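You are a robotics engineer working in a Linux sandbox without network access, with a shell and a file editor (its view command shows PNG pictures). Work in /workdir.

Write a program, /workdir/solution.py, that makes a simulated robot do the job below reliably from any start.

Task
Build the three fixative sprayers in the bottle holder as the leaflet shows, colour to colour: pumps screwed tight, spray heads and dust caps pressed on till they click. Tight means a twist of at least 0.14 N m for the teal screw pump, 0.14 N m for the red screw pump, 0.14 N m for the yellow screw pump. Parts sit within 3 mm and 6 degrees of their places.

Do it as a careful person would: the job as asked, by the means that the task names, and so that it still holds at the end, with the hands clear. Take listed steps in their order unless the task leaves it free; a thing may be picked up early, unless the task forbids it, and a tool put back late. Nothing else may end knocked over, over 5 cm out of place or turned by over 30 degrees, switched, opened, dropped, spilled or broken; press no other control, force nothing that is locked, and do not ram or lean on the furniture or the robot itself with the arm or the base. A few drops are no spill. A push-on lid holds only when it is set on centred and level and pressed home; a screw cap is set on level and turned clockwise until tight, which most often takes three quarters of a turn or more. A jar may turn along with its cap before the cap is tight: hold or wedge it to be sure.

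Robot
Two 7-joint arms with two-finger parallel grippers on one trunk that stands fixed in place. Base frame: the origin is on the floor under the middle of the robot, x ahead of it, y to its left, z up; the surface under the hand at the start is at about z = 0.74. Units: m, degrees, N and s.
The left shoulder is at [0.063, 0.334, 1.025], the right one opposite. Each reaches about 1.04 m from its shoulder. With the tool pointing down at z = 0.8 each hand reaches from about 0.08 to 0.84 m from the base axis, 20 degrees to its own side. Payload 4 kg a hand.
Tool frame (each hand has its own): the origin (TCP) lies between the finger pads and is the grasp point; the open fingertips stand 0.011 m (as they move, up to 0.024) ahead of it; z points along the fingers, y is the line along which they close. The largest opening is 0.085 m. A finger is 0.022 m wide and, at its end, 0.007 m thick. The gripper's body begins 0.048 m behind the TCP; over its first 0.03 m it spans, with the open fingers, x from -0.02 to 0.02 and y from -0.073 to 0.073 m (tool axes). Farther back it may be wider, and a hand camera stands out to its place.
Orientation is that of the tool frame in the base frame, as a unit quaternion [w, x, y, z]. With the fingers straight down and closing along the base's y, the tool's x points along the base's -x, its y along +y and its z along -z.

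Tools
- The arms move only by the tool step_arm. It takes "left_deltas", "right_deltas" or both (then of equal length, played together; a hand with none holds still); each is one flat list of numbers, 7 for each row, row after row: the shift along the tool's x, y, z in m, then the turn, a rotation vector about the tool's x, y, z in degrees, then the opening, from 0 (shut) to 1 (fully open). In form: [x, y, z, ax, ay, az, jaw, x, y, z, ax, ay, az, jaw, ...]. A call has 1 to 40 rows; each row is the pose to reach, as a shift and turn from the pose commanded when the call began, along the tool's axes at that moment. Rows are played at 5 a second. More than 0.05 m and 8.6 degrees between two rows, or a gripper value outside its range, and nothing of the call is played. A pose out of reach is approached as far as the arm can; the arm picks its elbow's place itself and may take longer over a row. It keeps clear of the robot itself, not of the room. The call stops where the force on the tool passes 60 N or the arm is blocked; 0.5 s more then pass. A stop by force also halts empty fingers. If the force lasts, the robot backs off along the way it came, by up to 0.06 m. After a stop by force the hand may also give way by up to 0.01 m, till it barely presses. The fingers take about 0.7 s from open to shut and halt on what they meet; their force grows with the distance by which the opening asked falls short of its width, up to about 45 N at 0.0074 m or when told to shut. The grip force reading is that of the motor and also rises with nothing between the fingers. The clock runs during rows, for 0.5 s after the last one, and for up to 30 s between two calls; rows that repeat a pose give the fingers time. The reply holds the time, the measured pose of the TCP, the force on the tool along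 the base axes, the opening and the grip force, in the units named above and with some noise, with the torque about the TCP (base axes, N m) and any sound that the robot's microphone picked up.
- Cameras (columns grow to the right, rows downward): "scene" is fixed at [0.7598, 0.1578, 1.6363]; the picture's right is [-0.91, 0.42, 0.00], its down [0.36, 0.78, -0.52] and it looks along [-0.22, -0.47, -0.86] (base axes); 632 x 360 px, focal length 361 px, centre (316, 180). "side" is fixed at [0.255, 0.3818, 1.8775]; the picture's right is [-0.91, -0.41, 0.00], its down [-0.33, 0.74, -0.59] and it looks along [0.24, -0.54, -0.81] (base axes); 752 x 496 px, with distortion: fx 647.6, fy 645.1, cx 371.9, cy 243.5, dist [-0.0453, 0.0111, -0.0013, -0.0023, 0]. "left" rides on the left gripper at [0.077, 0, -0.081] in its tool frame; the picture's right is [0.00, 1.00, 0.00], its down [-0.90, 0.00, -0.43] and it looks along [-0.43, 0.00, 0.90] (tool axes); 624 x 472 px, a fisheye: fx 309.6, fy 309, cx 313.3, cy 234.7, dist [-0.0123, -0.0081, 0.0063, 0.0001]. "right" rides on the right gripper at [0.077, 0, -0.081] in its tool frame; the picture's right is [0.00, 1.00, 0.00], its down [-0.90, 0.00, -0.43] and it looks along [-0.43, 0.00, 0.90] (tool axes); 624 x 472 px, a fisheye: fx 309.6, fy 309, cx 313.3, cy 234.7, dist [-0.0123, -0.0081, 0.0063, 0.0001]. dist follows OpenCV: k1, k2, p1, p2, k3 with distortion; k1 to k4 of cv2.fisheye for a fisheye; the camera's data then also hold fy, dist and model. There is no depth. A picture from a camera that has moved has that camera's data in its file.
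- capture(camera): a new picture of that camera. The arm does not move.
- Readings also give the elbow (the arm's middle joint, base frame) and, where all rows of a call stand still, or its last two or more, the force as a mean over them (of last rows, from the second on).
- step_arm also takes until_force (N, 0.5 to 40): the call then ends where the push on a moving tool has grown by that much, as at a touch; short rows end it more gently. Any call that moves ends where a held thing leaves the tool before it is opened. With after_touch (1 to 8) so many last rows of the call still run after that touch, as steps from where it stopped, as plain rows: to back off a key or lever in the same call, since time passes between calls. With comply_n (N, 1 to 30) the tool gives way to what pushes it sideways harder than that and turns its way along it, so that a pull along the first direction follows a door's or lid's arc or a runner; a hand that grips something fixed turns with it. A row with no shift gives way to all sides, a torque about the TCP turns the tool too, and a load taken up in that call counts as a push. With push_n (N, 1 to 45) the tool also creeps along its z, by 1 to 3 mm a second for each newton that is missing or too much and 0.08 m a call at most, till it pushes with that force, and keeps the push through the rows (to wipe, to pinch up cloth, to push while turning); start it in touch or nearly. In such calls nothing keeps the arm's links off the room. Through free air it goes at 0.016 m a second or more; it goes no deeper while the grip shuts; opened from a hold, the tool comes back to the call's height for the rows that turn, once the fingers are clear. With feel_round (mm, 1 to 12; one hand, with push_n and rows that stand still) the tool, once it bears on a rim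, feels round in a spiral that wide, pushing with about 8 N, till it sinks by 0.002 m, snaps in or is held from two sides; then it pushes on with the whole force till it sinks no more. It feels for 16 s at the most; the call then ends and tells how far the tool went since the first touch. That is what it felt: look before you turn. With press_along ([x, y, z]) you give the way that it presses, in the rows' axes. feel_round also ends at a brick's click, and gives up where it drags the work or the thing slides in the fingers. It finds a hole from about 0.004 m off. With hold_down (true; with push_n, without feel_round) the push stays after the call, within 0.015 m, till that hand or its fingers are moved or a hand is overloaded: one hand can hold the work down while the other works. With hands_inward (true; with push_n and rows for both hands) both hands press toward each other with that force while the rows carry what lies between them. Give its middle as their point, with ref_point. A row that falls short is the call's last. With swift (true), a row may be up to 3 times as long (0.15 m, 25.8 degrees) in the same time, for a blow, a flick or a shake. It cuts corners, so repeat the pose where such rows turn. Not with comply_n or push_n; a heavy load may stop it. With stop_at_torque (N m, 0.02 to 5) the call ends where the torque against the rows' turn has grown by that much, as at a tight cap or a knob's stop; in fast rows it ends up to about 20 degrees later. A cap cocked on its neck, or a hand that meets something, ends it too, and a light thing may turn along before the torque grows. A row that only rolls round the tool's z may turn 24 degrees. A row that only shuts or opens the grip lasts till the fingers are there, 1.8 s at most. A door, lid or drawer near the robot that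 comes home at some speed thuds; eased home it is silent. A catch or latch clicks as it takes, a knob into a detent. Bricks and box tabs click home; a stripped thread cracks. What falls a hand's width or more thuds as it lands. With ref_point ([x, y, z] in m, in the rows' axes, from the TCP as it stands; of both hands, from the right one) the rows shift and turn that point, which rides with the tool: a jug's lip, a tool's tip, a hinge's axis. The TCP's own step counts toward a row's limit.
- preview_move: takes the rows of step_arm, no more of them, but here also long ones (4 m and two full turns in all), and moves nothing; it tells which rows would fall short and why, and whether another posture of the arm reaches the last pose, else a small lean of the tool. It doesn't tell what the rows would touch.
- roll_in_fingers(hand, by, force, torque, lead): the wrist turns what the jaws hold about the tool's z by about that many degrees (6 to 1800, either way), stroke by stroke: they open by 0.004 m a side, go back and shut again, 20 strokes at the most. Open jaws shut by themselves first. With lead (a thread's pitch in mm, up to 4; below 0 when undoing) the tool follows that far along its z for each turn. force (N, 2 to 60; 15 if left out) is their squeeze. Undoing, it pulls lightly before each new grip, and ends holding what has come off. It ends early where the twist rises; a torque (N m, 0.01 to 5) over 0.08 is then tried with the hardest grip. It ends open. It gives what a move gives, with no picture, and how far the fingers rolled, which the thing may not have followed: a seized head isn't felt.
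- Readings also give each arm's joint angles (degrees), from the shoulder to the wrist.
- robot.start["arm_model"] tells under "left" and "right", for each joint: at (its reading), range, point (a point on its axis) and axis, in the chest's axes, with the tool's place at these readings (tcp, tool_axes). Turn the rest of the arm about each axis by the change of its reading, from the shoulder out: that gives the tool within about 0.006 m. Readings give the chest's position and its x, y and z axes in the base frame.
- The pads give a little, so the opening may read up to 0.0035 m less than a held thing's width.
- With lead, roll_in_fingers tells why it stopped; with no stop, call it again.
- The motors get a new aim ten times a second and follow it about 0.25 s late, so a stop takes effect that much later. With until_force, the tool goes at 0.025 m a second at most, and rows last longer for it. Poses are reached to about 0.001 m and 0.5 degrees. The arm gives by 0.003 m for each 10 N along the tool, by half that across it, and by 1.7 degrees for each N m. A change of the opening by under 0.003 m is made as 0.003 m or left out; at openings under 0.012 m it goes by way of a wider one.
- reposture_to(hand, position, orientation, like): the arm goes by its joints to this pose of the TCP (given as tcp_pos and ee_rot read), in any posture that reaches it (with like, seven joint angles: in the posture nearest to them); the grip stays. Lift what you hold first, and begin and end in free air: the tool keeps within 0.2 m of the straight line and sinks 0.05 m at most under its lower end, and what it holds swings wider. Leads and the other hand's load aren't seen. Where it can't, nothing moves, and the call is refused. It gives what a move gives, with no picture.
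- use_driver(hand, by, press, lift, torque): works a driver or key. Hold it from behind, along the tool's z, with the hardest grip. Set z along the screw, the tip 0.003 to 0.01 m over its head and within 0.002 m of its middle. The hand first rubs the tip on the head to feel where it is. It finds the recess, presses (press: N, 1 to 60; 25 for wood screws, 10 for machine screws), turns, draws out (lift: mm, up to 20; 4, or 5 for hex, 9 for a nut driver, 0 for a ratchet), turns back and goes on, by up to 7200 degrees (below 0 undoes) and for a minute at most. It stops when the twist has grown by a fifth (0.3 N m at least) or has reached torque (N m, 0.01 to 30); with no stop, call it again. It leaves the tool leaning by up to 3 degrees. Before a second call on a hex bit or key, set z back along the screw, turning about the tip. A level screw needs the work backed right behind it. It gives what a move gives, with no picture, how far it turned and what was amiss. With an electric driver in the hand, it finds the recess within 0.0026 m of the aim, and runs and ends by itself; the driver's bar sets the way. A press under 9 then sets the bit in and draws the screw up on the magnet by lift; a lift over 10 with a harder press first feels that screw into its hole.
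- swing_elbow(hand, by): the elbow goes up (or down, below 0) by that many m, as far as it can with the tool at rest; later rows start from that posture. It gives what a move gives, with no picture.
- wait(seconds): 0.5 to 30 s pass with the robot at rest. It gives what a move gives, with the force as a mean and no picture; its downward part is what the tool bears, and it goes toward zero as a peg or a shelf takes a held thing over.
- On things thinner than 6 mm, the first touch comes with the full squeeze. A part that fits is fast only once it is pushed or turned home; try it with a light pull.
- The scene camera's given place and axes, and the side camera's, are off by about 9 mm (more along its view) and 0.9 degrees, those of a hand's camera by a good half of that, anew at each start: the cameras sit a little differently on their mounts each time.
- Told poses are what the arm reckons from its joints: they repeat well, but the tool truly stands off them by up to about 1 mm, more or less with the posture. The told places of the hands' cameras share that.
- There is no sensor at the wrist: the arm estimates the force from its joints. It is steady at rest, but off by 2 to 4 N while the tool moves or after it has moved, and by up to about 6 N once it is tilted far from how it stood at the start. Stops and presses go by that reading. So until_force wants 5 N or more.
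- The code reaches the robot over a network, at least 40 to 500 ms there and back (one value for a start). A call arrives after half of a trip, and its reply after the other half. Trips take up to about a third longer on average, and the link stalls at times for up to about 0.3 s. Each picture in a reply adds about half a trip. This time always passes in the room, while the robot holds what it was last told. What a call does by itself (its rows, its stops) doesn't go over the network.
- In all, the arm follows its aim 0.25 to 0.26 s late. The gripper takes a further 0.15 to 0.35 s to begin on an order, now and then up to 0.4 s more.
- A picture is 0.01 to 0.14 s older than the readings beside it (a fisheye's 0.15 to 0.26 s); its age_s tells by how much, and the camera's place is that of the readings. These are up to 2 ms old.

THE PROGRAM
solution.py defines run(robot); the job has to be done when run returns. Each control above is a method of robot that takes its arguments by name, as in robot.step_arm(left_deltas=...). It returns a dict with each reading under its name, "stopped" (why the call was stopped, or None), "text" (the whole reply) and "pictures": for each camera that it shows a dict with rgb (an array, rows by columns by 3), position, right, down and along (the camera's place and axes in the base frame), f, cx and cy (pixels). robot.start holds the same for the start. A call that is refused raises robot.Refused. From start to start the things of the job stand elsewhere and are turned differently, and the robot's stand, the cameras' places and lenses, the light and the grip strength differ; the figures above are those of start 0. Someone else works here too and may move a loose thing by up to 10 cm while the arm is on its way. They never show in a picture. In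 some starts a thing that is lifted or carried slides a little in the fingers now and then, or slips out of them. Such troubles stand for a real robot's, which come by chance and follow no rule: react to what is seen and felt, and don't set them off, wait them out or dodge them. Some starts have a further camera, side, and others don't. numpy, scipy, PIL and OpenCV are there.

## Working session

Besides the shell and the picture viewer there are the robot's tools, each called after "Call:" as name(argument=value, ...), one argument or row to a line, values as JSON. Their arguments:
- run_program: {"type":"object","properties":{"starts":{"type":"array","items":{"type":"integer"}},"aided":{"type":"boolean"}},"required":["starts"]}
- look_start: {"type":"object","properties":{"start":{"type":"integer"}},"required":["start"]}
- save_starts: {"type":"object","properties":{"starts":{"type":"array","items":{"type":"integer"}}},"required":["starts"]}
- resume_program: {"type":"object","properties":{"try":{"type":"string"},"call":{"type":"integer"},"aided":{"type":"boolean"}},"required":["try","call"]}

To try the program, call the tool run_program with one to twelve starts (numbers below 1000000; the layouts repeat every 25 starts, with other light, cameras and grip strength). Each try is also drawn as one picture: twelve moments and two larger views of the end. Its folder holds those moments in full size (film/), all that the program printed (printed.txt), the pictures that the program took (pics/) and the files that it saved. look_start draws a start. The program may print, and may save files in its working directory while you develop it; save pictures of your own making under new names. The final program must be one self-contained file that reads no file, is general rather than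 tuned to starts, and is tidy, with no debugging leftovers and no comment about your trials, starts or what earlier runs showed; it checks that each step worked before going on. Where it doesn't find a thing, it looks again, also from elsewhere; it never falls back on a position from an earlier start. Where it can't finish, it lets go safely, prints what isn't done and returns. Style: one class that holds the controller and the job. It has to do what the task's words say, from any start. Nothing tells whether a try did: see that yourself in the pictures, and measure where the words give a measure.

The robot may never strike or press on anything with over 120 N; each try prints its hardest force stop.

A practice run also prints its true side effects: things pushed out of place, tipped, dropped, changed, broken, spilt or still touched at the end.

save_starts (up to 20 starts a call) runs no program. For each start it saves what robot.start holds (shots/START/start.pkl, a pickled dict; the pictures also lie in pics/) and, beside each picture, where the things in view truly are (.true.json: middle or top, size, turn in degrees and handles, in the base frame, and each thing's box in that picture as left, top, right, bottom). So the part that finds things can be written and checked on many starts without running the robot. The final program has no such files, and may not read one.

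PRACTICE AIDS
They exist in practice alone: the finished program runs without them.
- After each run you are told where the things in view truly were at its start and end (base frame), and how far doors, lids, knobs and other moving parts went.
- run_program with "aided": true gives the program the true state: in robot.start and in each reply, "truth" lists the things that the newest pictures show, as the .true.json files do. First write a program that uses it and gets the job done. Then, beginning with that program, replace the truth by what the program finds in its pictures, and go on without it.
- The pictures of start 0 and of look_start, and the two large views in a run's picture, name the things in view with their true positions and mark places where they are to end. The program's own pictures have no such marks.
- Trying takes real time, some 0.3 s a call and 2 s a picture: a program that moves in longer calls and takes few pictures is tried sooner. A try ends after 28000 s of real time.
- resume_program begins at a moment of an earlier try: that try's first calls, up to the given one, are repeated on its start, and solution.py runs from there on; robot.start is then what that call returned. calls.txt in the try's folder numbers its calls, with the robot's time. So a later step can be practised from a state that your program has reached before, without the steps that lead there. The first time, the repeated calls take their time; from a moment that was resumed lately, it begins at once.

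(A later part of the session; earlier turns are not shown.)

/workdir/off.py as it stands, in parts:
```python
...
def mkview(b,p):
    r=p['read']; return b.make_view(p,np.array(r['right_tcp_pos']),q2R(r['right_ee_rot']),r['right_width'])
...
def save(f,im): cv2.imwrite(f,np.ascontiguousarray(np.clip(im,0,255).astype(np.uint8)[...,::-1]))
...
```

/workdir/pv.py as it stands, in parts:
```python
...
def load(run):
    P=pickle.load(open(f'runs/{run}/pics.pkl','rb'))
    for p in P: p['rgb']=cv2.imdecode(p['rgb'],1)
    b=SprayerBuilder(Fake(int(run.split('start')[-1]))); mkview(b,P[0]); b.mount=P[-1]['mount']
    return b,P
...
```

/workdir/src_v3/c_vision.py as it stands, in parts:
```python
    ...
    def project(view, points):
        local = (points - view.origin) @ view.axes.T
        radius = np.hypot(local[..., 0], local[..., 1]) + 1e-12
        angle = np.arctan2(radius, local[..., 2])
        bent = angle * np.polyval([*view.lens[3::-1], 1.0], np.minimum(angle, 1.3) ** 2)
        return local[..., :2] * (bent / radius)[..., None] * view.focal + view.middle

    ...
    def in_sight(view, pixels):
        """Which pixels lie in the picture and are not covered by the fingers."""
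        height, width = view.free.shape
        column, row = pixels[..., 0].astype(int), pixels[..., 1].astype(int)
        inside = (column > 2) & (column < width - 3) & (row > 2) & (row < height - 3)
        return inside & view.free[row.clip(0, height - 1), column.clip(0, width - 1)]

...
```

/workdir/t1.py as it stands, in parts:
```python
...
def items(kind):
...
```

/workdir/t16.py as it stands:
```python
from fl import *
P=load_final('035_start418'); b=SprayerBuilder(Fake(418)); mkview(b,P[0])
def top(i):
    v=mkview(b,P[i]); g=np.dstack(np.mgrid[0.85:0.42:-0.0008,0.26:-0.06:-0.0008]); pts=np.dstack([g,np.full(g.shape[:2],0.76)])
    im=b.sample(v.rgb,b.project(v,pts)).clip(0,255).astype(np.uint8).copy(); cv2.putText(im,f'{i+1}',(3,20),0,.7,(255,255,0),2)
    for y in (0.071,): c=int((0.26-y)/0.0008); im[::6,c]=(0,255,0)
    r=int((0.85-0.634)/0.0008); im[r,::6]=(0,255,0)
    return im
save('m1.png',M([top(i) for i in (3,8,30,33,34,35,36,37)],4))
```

View /workdir/m1.png

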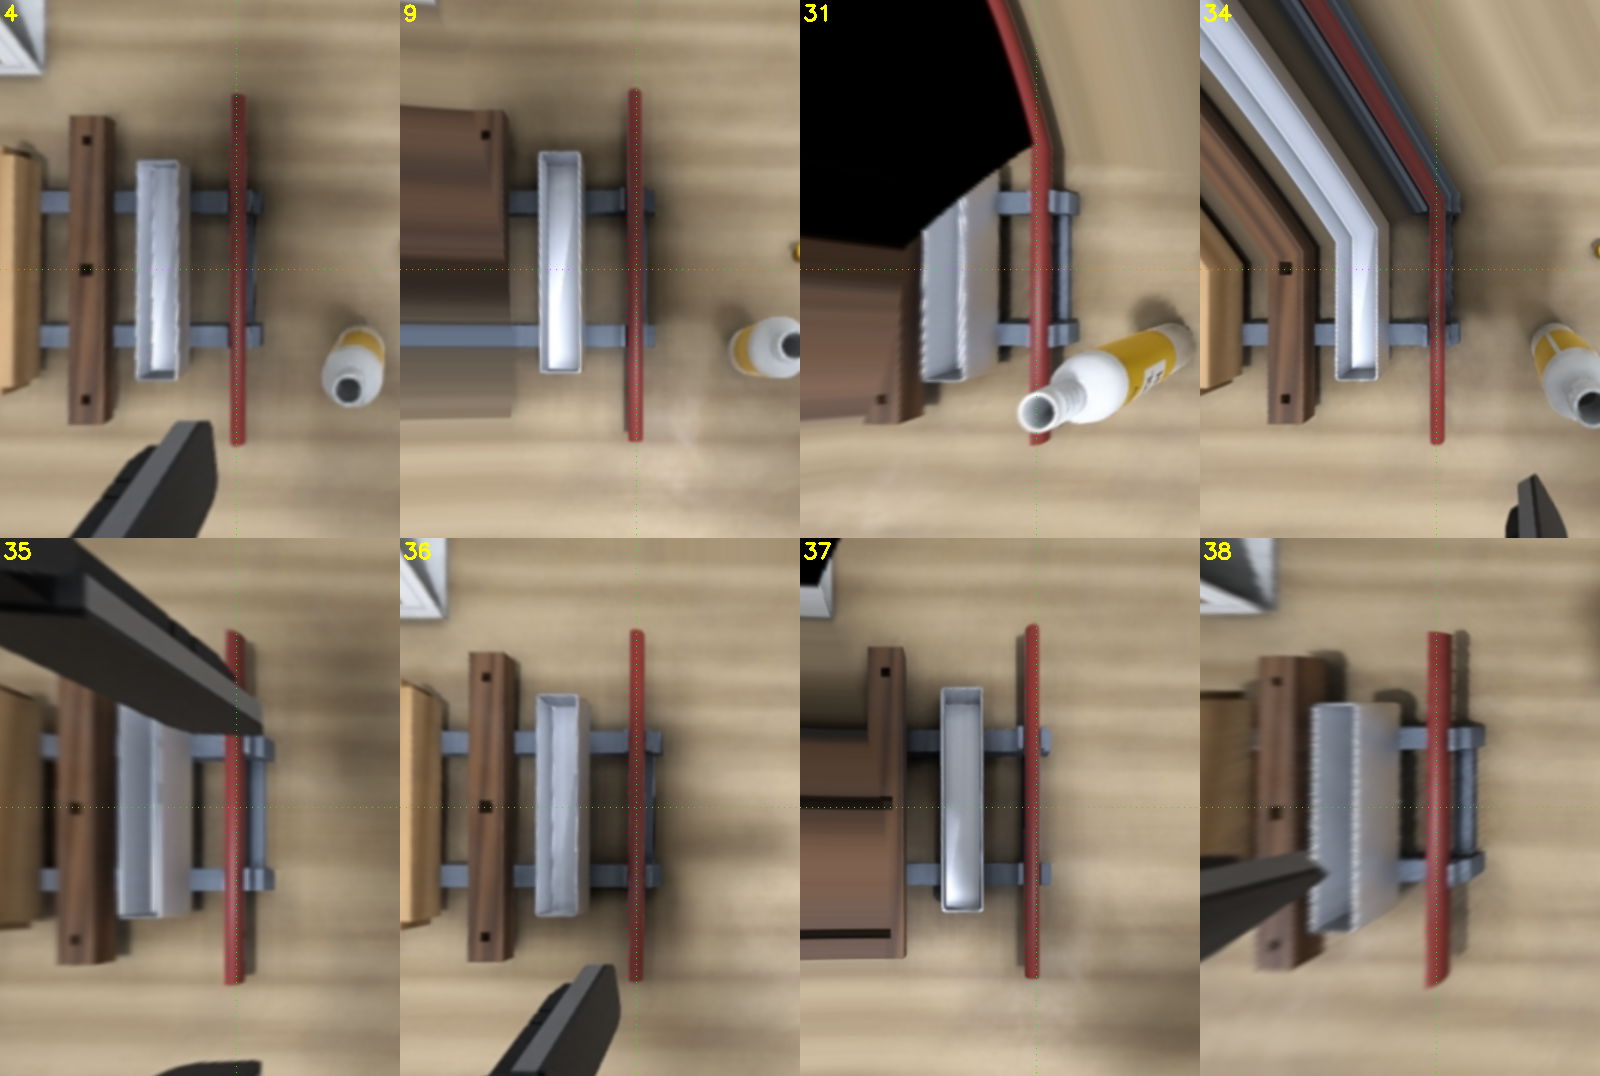

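```bash
cd /workdir && cat >> t16.py <<'E'
ims=[]
for i in range(38,len(P)):
    v=mkview(b,P[i]); px=b.project(v,np.array([[.634,.071,.758],[.55,.071,.758],[.72,.071,.758]])); 
    if b.in_sight(v,px).sum()>=1: ims.append(cv2.resize(top(i),None,fx=.62,fy=.62,interpolation=cv2.INTER_AREA))
    print(i+1,P[i]['id'],P[i]['read']['right_tcp_pos'].round(2),q2R(P[i]['read']['right_ee_rot'])[:,2].round(2))
save('m1.png',M(ims[:21],7))
E
python3 t16.py | head -24; python3 - <<'E'
import cv2,numpy as np
F=['05_277s','06_443s']
E
```

```text
39 162 [ 0.53 -0.02  0.91] [-0.3  -0.3  -0.91]
40 166 [ 0.73 -0.18  0.83] [ 0.24  0.4  -0.88]
41 168 [ 0.71 -0.17  0.84] [-0.15  0.21 -0.97]
42 170 [ 0.64 -0.17  0.83] [-0.23 -0.41 -0.88]
43 172 [ 0.7  -0.14  0.85] [ 0.21 -0.32 -0.92]
44 186 [ 0.63 -0.14  0.83] [-0.18  0.43 -0.88]
45 188 [ 0.58 -0.12  0.83] [-0.43 -0.17 -0.88]
46 191 [ 0.6  -0.07  0.83] [ 0.18 -0.43 -0.88]
47 194 [ 0.59 -0.05  0.84] [ 0.16 -0.4  -0.9 ]
48 202 [ 0.59 -0.43  0.88] [ 0.78  0.45 -0.43]
49 210 [ 0.57 -0.37  0.95] [ 0.26 -0.46 -0.85]
50 212 [ 0.7  -0.46  0.83] [ 0.04  0.34 -0.94]
51 220 [ 0.59 -0.24  0.97] [ 0.66 -0.67 -0.35]
52 229 [ 0.57 -0.2   0.95] [ 0.27 -0.46 -0.85]
53 302 [ 0.57 -0.2   0.95] [ 0.26 -0.46 -0.85]
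54 304 [ 0.5  -0.67  0.83] [ 0.17  0.36 -0.92]
55 313 [ 0.58 -0.35  0.97] [ 0.82  0.47 -0.33]
56 320 [ 0.57 -0.29  0.95] [ 0.26 -0.46 -0.85]
57 384 [ 0.57 -0.29  0.95] [ 0.27 -0.45 -0.85]
58 387 [ 0.49 -0.66  0.83] [-0.18  0.35 -0.92]
59 394 [ 0.59 -0.43  0.97] [ 0.64  0.64 -0.42]
60 401 [ 0.57 -0.37  0.95] [ 0.26 -0.46 -0.85]
61 464 [ 0.57 -0.37  0.95] [ 0.26 -0.46 -0.85]
62 468 [ 0.71 -0.24  0.82] [-0.2   0.42 -0.88]
```

View /workdir/m1.png

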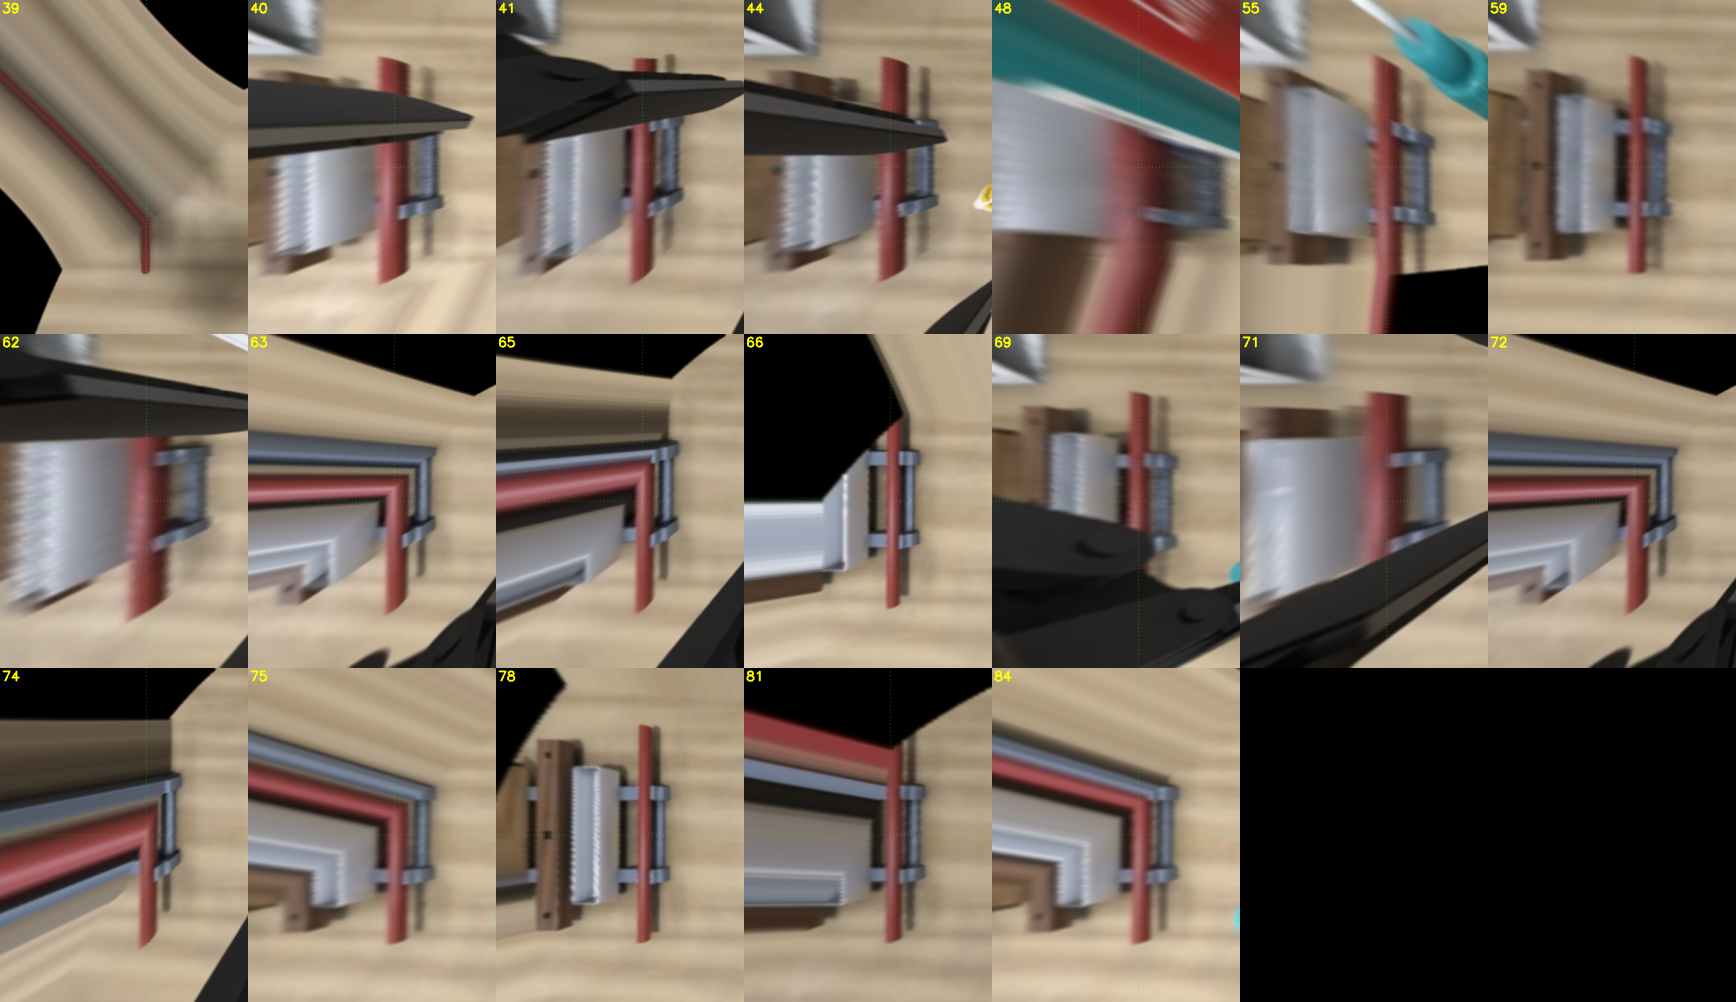

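```bash
cd /workdir && cmp solution.py solution_final_v3.py && cat > solution.py <<'E'
def run(robot):
    r = robot.capture(camera='right')
    print({k: r.get(k) for k in ('clock',)}, robot.start.get('text', '')[-400:])
    for t in r.get('truth') or []:
        if 'stick' in t['name'] or 'yellow bottle' in t['name']:
            print({k: v for k, v in t.items() if k != 'box'})
E
```

```text
(no output)
```

Call:
resume_program(
  try="035_start418",
  call=121,
  aided=true,
)

```text
start 418: the program ran to its end; ended at 261 s after 1 calls; force stops 0; side effects: spray yellow bottle is still touched; picture: runs/036_start418/film.png
truly, at the start (base frame, m): small teal bottle middle [0.707, -0.28, 0.796], turned -141.0 degrees; small red bottle middle [0.546, -0.116, 0.796], turned 28.0 degrees; small yellow bottle middle [0.567, -0.026, 0.796], turned -58.0 degrees; teal screw pump middle [0.719, -0.41, 0.753], turned 143.0 degrees; teal spray head middle [0.708, -0.193, 0.748], turned -36.0 degrees; teal dust cap middle [0.774, -0.633, 0.754], turned 80.0 degrees; red screw pump middle [0.542, -0.632, 0.753], turned 109.0 degrees; red spray head middle [0.663, -0.428, 0.748], turned -23.0 degrees; red dust cap middle [0.482, -0.287, 0.754], turned 122.0 degrees; yellow screw pump middle [0.464, -0.607, 0.753], turned -160.0 degrees; yellow spray head middle [0.649, -0.067, 0.748], turned -21.0 degrees; yellow dust cap middle [0.5, -0.43, 0.754], turned -65.0 degrees; red hand rest stick middle [0.634, 0.071, 0.758], turned 0.0 degrees; dust trough middle [0.634, 0.128, 0.763], turned 0.0 degrees; pump stand middle [0.607, -0.56, 0.786], turned -1.0 degrees; grey batten rest middle [0.634, 0.16, 0.749], turned -90.0 degrees
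truly, at the end (base frame, m): small teal bottle middle [0.6, -0.255, 0.804], turned -132.0 degrees; small red bottle middle [0.6, -0.341, 0.804], turned -7.0 degrees; small yellow bottle middle [0.567, -0.026, 0.801], turned -58.0 degrees; teal screw pump middle [0.719, -0.41, 0.753], turned 143.0 degrees; teal spray head middle [0.708, -0.193, 0.748], turned -36.0 degrees; teal dust cap middle [0.774, -0.633, 0.754], turned 80.0 degrees; red screw pump middle [0.542, -0.632, 0.753], turned 109.0 degrees; red spray head middle [0.663, -0.428, 0.748], turned -23.0 degrees; red dust cap middle [0.482, -0.287, 0.754], turned 122.0 degrees; yellow screw pump middle [0.464, -0.607, 0.753], turned -160.0 degrees; yellow spray head middle [0.649, -0.067, 0.748], turned -21.0 degrees; yellow dust cap middle [0.5, -0.43, 0.754], turned -65.0 degrees; red hand rest stick middle [0.634, 0.071, 0.758], turned 0.0 degrees; dust trough middle [0.634, 0.128, 0.763], turned 0.0 degrees; grey batten rest middle [0.634, 0.16, 0.749], turned -90.0 degrees; top rail middle [0.634, 0.188, 0.759], turned 0.0 degrees
{'clock': None}  0.257, 0.002]
right_wrist_force: [-1.0, -0.1, -1.2]
right_torque: [-0.02, -0.1, -0.03]
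right_width: 0.0388
right_grip_force: 19.4
right_joint angles: [23.0, 50.7, -15.9, 70.4, 14.0, 60.5, -10.3]
right_elbow: [0.3609, -0.208, 1.293]
right joints allow a turn about the tool's z of: [200.0, -210.0]
chest position: [0.0, -0.0001, 1.0247]
chest axes: [[1.0, 0.0, 0.0], [0.0, 1.0, 0.0], [0.0, 0.0, 1.0]]
{'name': 'small yellow bottle', 'centre': [0.567, -0.026, 0.801], 'size': [0.04, 0.04, 0.112], 'yaw': -58.0, 'tilt': 0, 'foot_top_z': [0.745, 0.857]}
{'name': 'red hand rest stick', 'centre': [0.634, 0.071, 0.758], 'size': [0.28, 0.012, 0.012], 'yaw': 0.0, 'tilt': 13, 'foot_top_z': [0.751, 0.765]}
```

Call:
resume_program(
  try="035_start418",
  call=125,
  aided=true,
)

```text
start 418: the program ran to its end; ended at 273 s after 1 calls; force stops 0; side effects: none; picture: runs/037_start418/film.png
truly, at the start (base frame, m): small teal bottle middle [0.707, -0.28, 0.796], turned -141.0 degrees; small red bottle middle [0.546, -0.116, 0.796], turned 28.0 degrees; small yellow bottle middle [0.567, -0.026, 0.796], turned -58.0 degrees; teal screw pump middle [0.719, -0.41, 0.753], turned 143.0 degrees; teal spray head middle [0.708, -0.193, 0.748], turned -36.0 degrees; teal dust cap middle [0.774, -0.633, 0.754], turned 80.0 degrees; red screw pump middle [0.542, -0.632, 0.753], turned 109.0 degrees; red spray head middle [0.663, -0.428, 0.748], turned -23.0 degrees; red dust cap middle [0.482, -0.287, 0.754], turned 122.0 degrees; yellow screw pump middle [0.464, -0.607, 0.753], turned -160.0 degrees; yellow spray head middle [0.649, -0.067, 0.748], turned -21.0 degrees; yellow dust cap middle [0.5, -0.43, 0.754], turned -65.0 degrees; red hand rest stick middle [0.634, 0.071, 0.758], turned 0.0 degrees; dust trough middle [0.634, 0.128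, 0.763], turned 0.0 degrees; pump stand middle [0.607, -0.56, 0.786], turned -1.0 degrees; grey batten rest middle [0.634, 0.16, 0.749], turned -90.0 degrees
truly, at the end (base frame, m): small teal bottle middle [0.6, -0.255, 0.804], turned -132.0 degrees; small red bottle middle [0.6, -0.341, 0.804], turned -7.0 degrees; small yellow bottle middle [0.567, -0.025, 0.796], turned -57.0 degrees; teal screw pump middle [0.719, -0.41, 0.753], turned 143.0 degrees; teal spray head middle [0.708, -0.193, 0.748], turned -36.0 degrees; teal dust cap middle [0.774, -0.633, 0.754], turned 80.0 degrees; red screw pump middle [0.542, -0.632, 0.753], turned 109.0 degrees; red spray head middle [0.663, -0.428, 0.748], turned -23.0 degrees; red dust cap middle [0.482, -0.287, 0.754], turned 122.0 degrees; yellow screw pump middle [0.464, -0.607, 0.753], turned -160.0 degrees; yellow spray head middle [0.649, -0.067, 0.748], turned -21.0 degrees; yellow dust cap middle [0.5, -0.43, 0.754], turned -65.0 degrees; red hand rest stick middle [0.634, 0.071, 0.758], turned 0.0 degrees; dust trough middle [0.634, 0.128, 0.763], turned 0.0 degrees; grey batten rest middle [0.634, 0.16, 0.749], turned -90.0 degrees; top rail middle [0.634, 0.188, 0.759], turned 0.0 degrees
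{'clock': None} 1.7, 0.3, 0.6]
right_mean force: [-1.37, 0.19, 0.63]
right_torque: [0.15, -0.27, -0.06]
right_width: 0.0853
right_grip_force: 0.1
right_joint angles: [36.1, 30.4, -3.4, 86.3, 19.0, 49.1, -49.7]
right_elbow: [0.2351, -0.2092, 1.3881]
right joints allow a turn about the tool's z of: [180.0, -250.0]
chest position: [0.0, -0.0001, 1.0247]
chest axes: [[1.0, 0.0, 0.0], [0.0, 1.0, 0.0], [0.0, 0.0, 1.0]]
{'name': 'small yellow bottle', 'centre': [0.567, -0.025, 0.796], 'size': [0.04, 0.04, 0.112], 'yaw': -57.0, 'tilt': 0, 'foot_top_z': [0.74, 0.852]}
{'name': 'red hand rest stick', 'centre': [0.634, 0.071, 0.758], 'size': [0.28, 0.012, 0.012], 'yaw': 0.0, 'tilt': 13, 'foot_top_z': [0.751, 0.765]}
```

```bash
cd /workdir && cp solution.py x_probe.py && cp solution_final_v3.py solution.py && cmp solution.py runs/035_start418/solution.py && echo restored
```

```text
restored
```

```bash
cd /workdir && cat > t17.py <<'E'
import pickle,glob,numpy as np
for d in sorted(glob.glob('runs/03[234]_*')+glob.glob('runs/02[6789]_*')):
    try: P=pickle.load(open(d+'/pics.pkl','rb'))
    except Exception: continue
    L=[(p['read']['clock'],t['tilt']) for p in P for t in (p['truth'] or []) if 'stick' in t['name']]
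    if not L: continue
    ch=[L[0]]+[b for a,b in zip(L,L[1:]) if abs(a[1]-b[1])>=2]
    print(d[5:],'first',L[0][1],'last',L[-1][1],f'@{L[-1][0]:.0f}',' '.join(f'{t:.0f}s:{a}' for t,a in ch[1:9]))
E
python3 t17.py; grep -h -A8 '"red hand rest stick"' shots/18/pics/*.true.json | tr -d ' \n' | cut -c1-300
```

```text
026_start16 first 13 last 13 @1637 
026_start17 first 13 last 13 @1776 
026_start18 first 13 last 13 @1748 
026_start19 first 13 last 13 @1276 
026_start20 first 13 last 13 @1884 
026_start21 first 13 last 13 @1954 
026_start22 first 13 last 13 @1672 
026_start23 first 13 last 13 @1500 
027_start100 first 13 last 13 @1039 
027_start102 first 13 last 13 @1210 
027_start103 first 13 last 13 @1256 
027_start105 first 13 last 13 @1040 
027_start107 first 13 last 13 @2254 
027_start111 first 13 last 13 @1165 
027_start113 first 13 last 13 @1106 
027_start114 first 13 last 13 @1474 
027_start118 first 13 last 13 @1182 
027_start120 first 13 last 13 @1075 
029_start107 first 13 last 13 @1428 
029_start111 first 13 last 13 @1136 
029_start113 first 13 last 13 @1065 
029_start120 first 13 last 13 @1278 
032_start313 first 13 last 13 @1314 
033_start302 first 13 last 13 @2992 
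033_start305 first 13 last 13 @1618 
033_start307 first 13 last 13 @1508 
033_start313 first 13 last 13 @1609 
033_start322 first 13 last 13 @2355 
033_start323 first 13 last 13 @2378 
034_start303 first 13 last 13 @1873 
034_start314 first 13 last 13 @1391 
034_start318 first 13 last 13 @1524 
034_start322 first 13 last 13 @1477 
{"time_s":0.0,"things":[{"name":"smalltealbottle","centre":[0.707,-0.28,0.796],"size":[0.04,0.04,0.112],"yaw":-141.0,"tilt":0,"foot_top_z":[0.74,0.852]},{"name":"smallredbottle","centre":[0.546,-0.116,0.796],"size":[0.04,0.04,0.112],"yaw":28.0,"tilt":0,"foot_top_z":[0.74,0.852],"box":[218,249,257,30
```

```bash
cd /workdir && python3 - <<'E'
import cv2,numpy as np,glob
out=[]
for r in ('034_start318','035_start418'):
    im=cv2.imread(f'runs/{r}/film.png'); out.append(cv2.resize(im[598:780,690:800],None,fx=3.5,fy=3.5,interpolation=cv2.INTER_CUBIC))
F=sorted(glob.glob('runs/035_start418/pics/*_right.png'))
rows=[]
for i in (4,9,36,37,78,84):
    im=cv2.imread(F[i]); cv2.putText(im,str(i),(3,28),0,1,(0,255,255),2); rows.append(cv2.resize(im,(421,318),interpolation=cv2.INTER_AREA))
g=np.vstack([np.hstack(rows[:3]),np.hstack(rows[3:])]); a=np.hstack(out)[:636]
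cv2.imwrite('m1.png',np.hstack([a,g]))
E
```

```text
(no output)
```

View /workdir/m1.png

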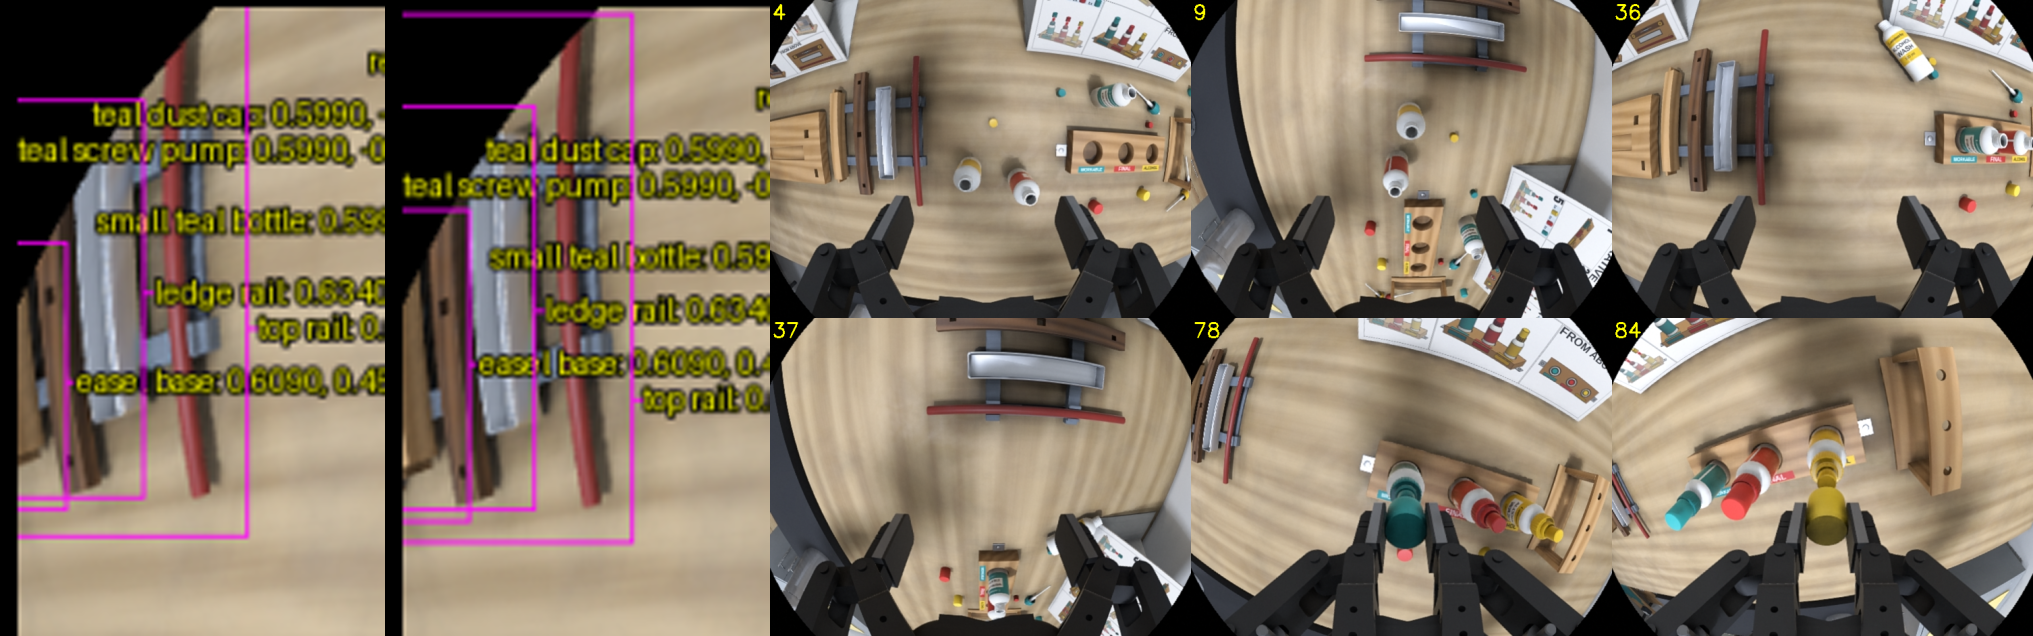

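```bash
cd /workdir && cmp solution.py solution_final_v3.py && cmp solution.py runs/035_start419/solution.py && python3 -m py_compile solution.py && echo "solution.py is the file of the last twelve tries"; cat runs/035_*/printed.txt | grep -c slipped; grep -l slipped runs/035_*/printed.txt | wc -l; cat runs/035_*/printed.txt | grep -c "set down"; cat runs/035_*/printed.txt | grep -o "0\.[0-9]* N m" | sort | sed -n '1p;$p'
```

```text
solution.py is the file of the last twelve tries
7
5
4
0.23 N m
0.53 N m
```

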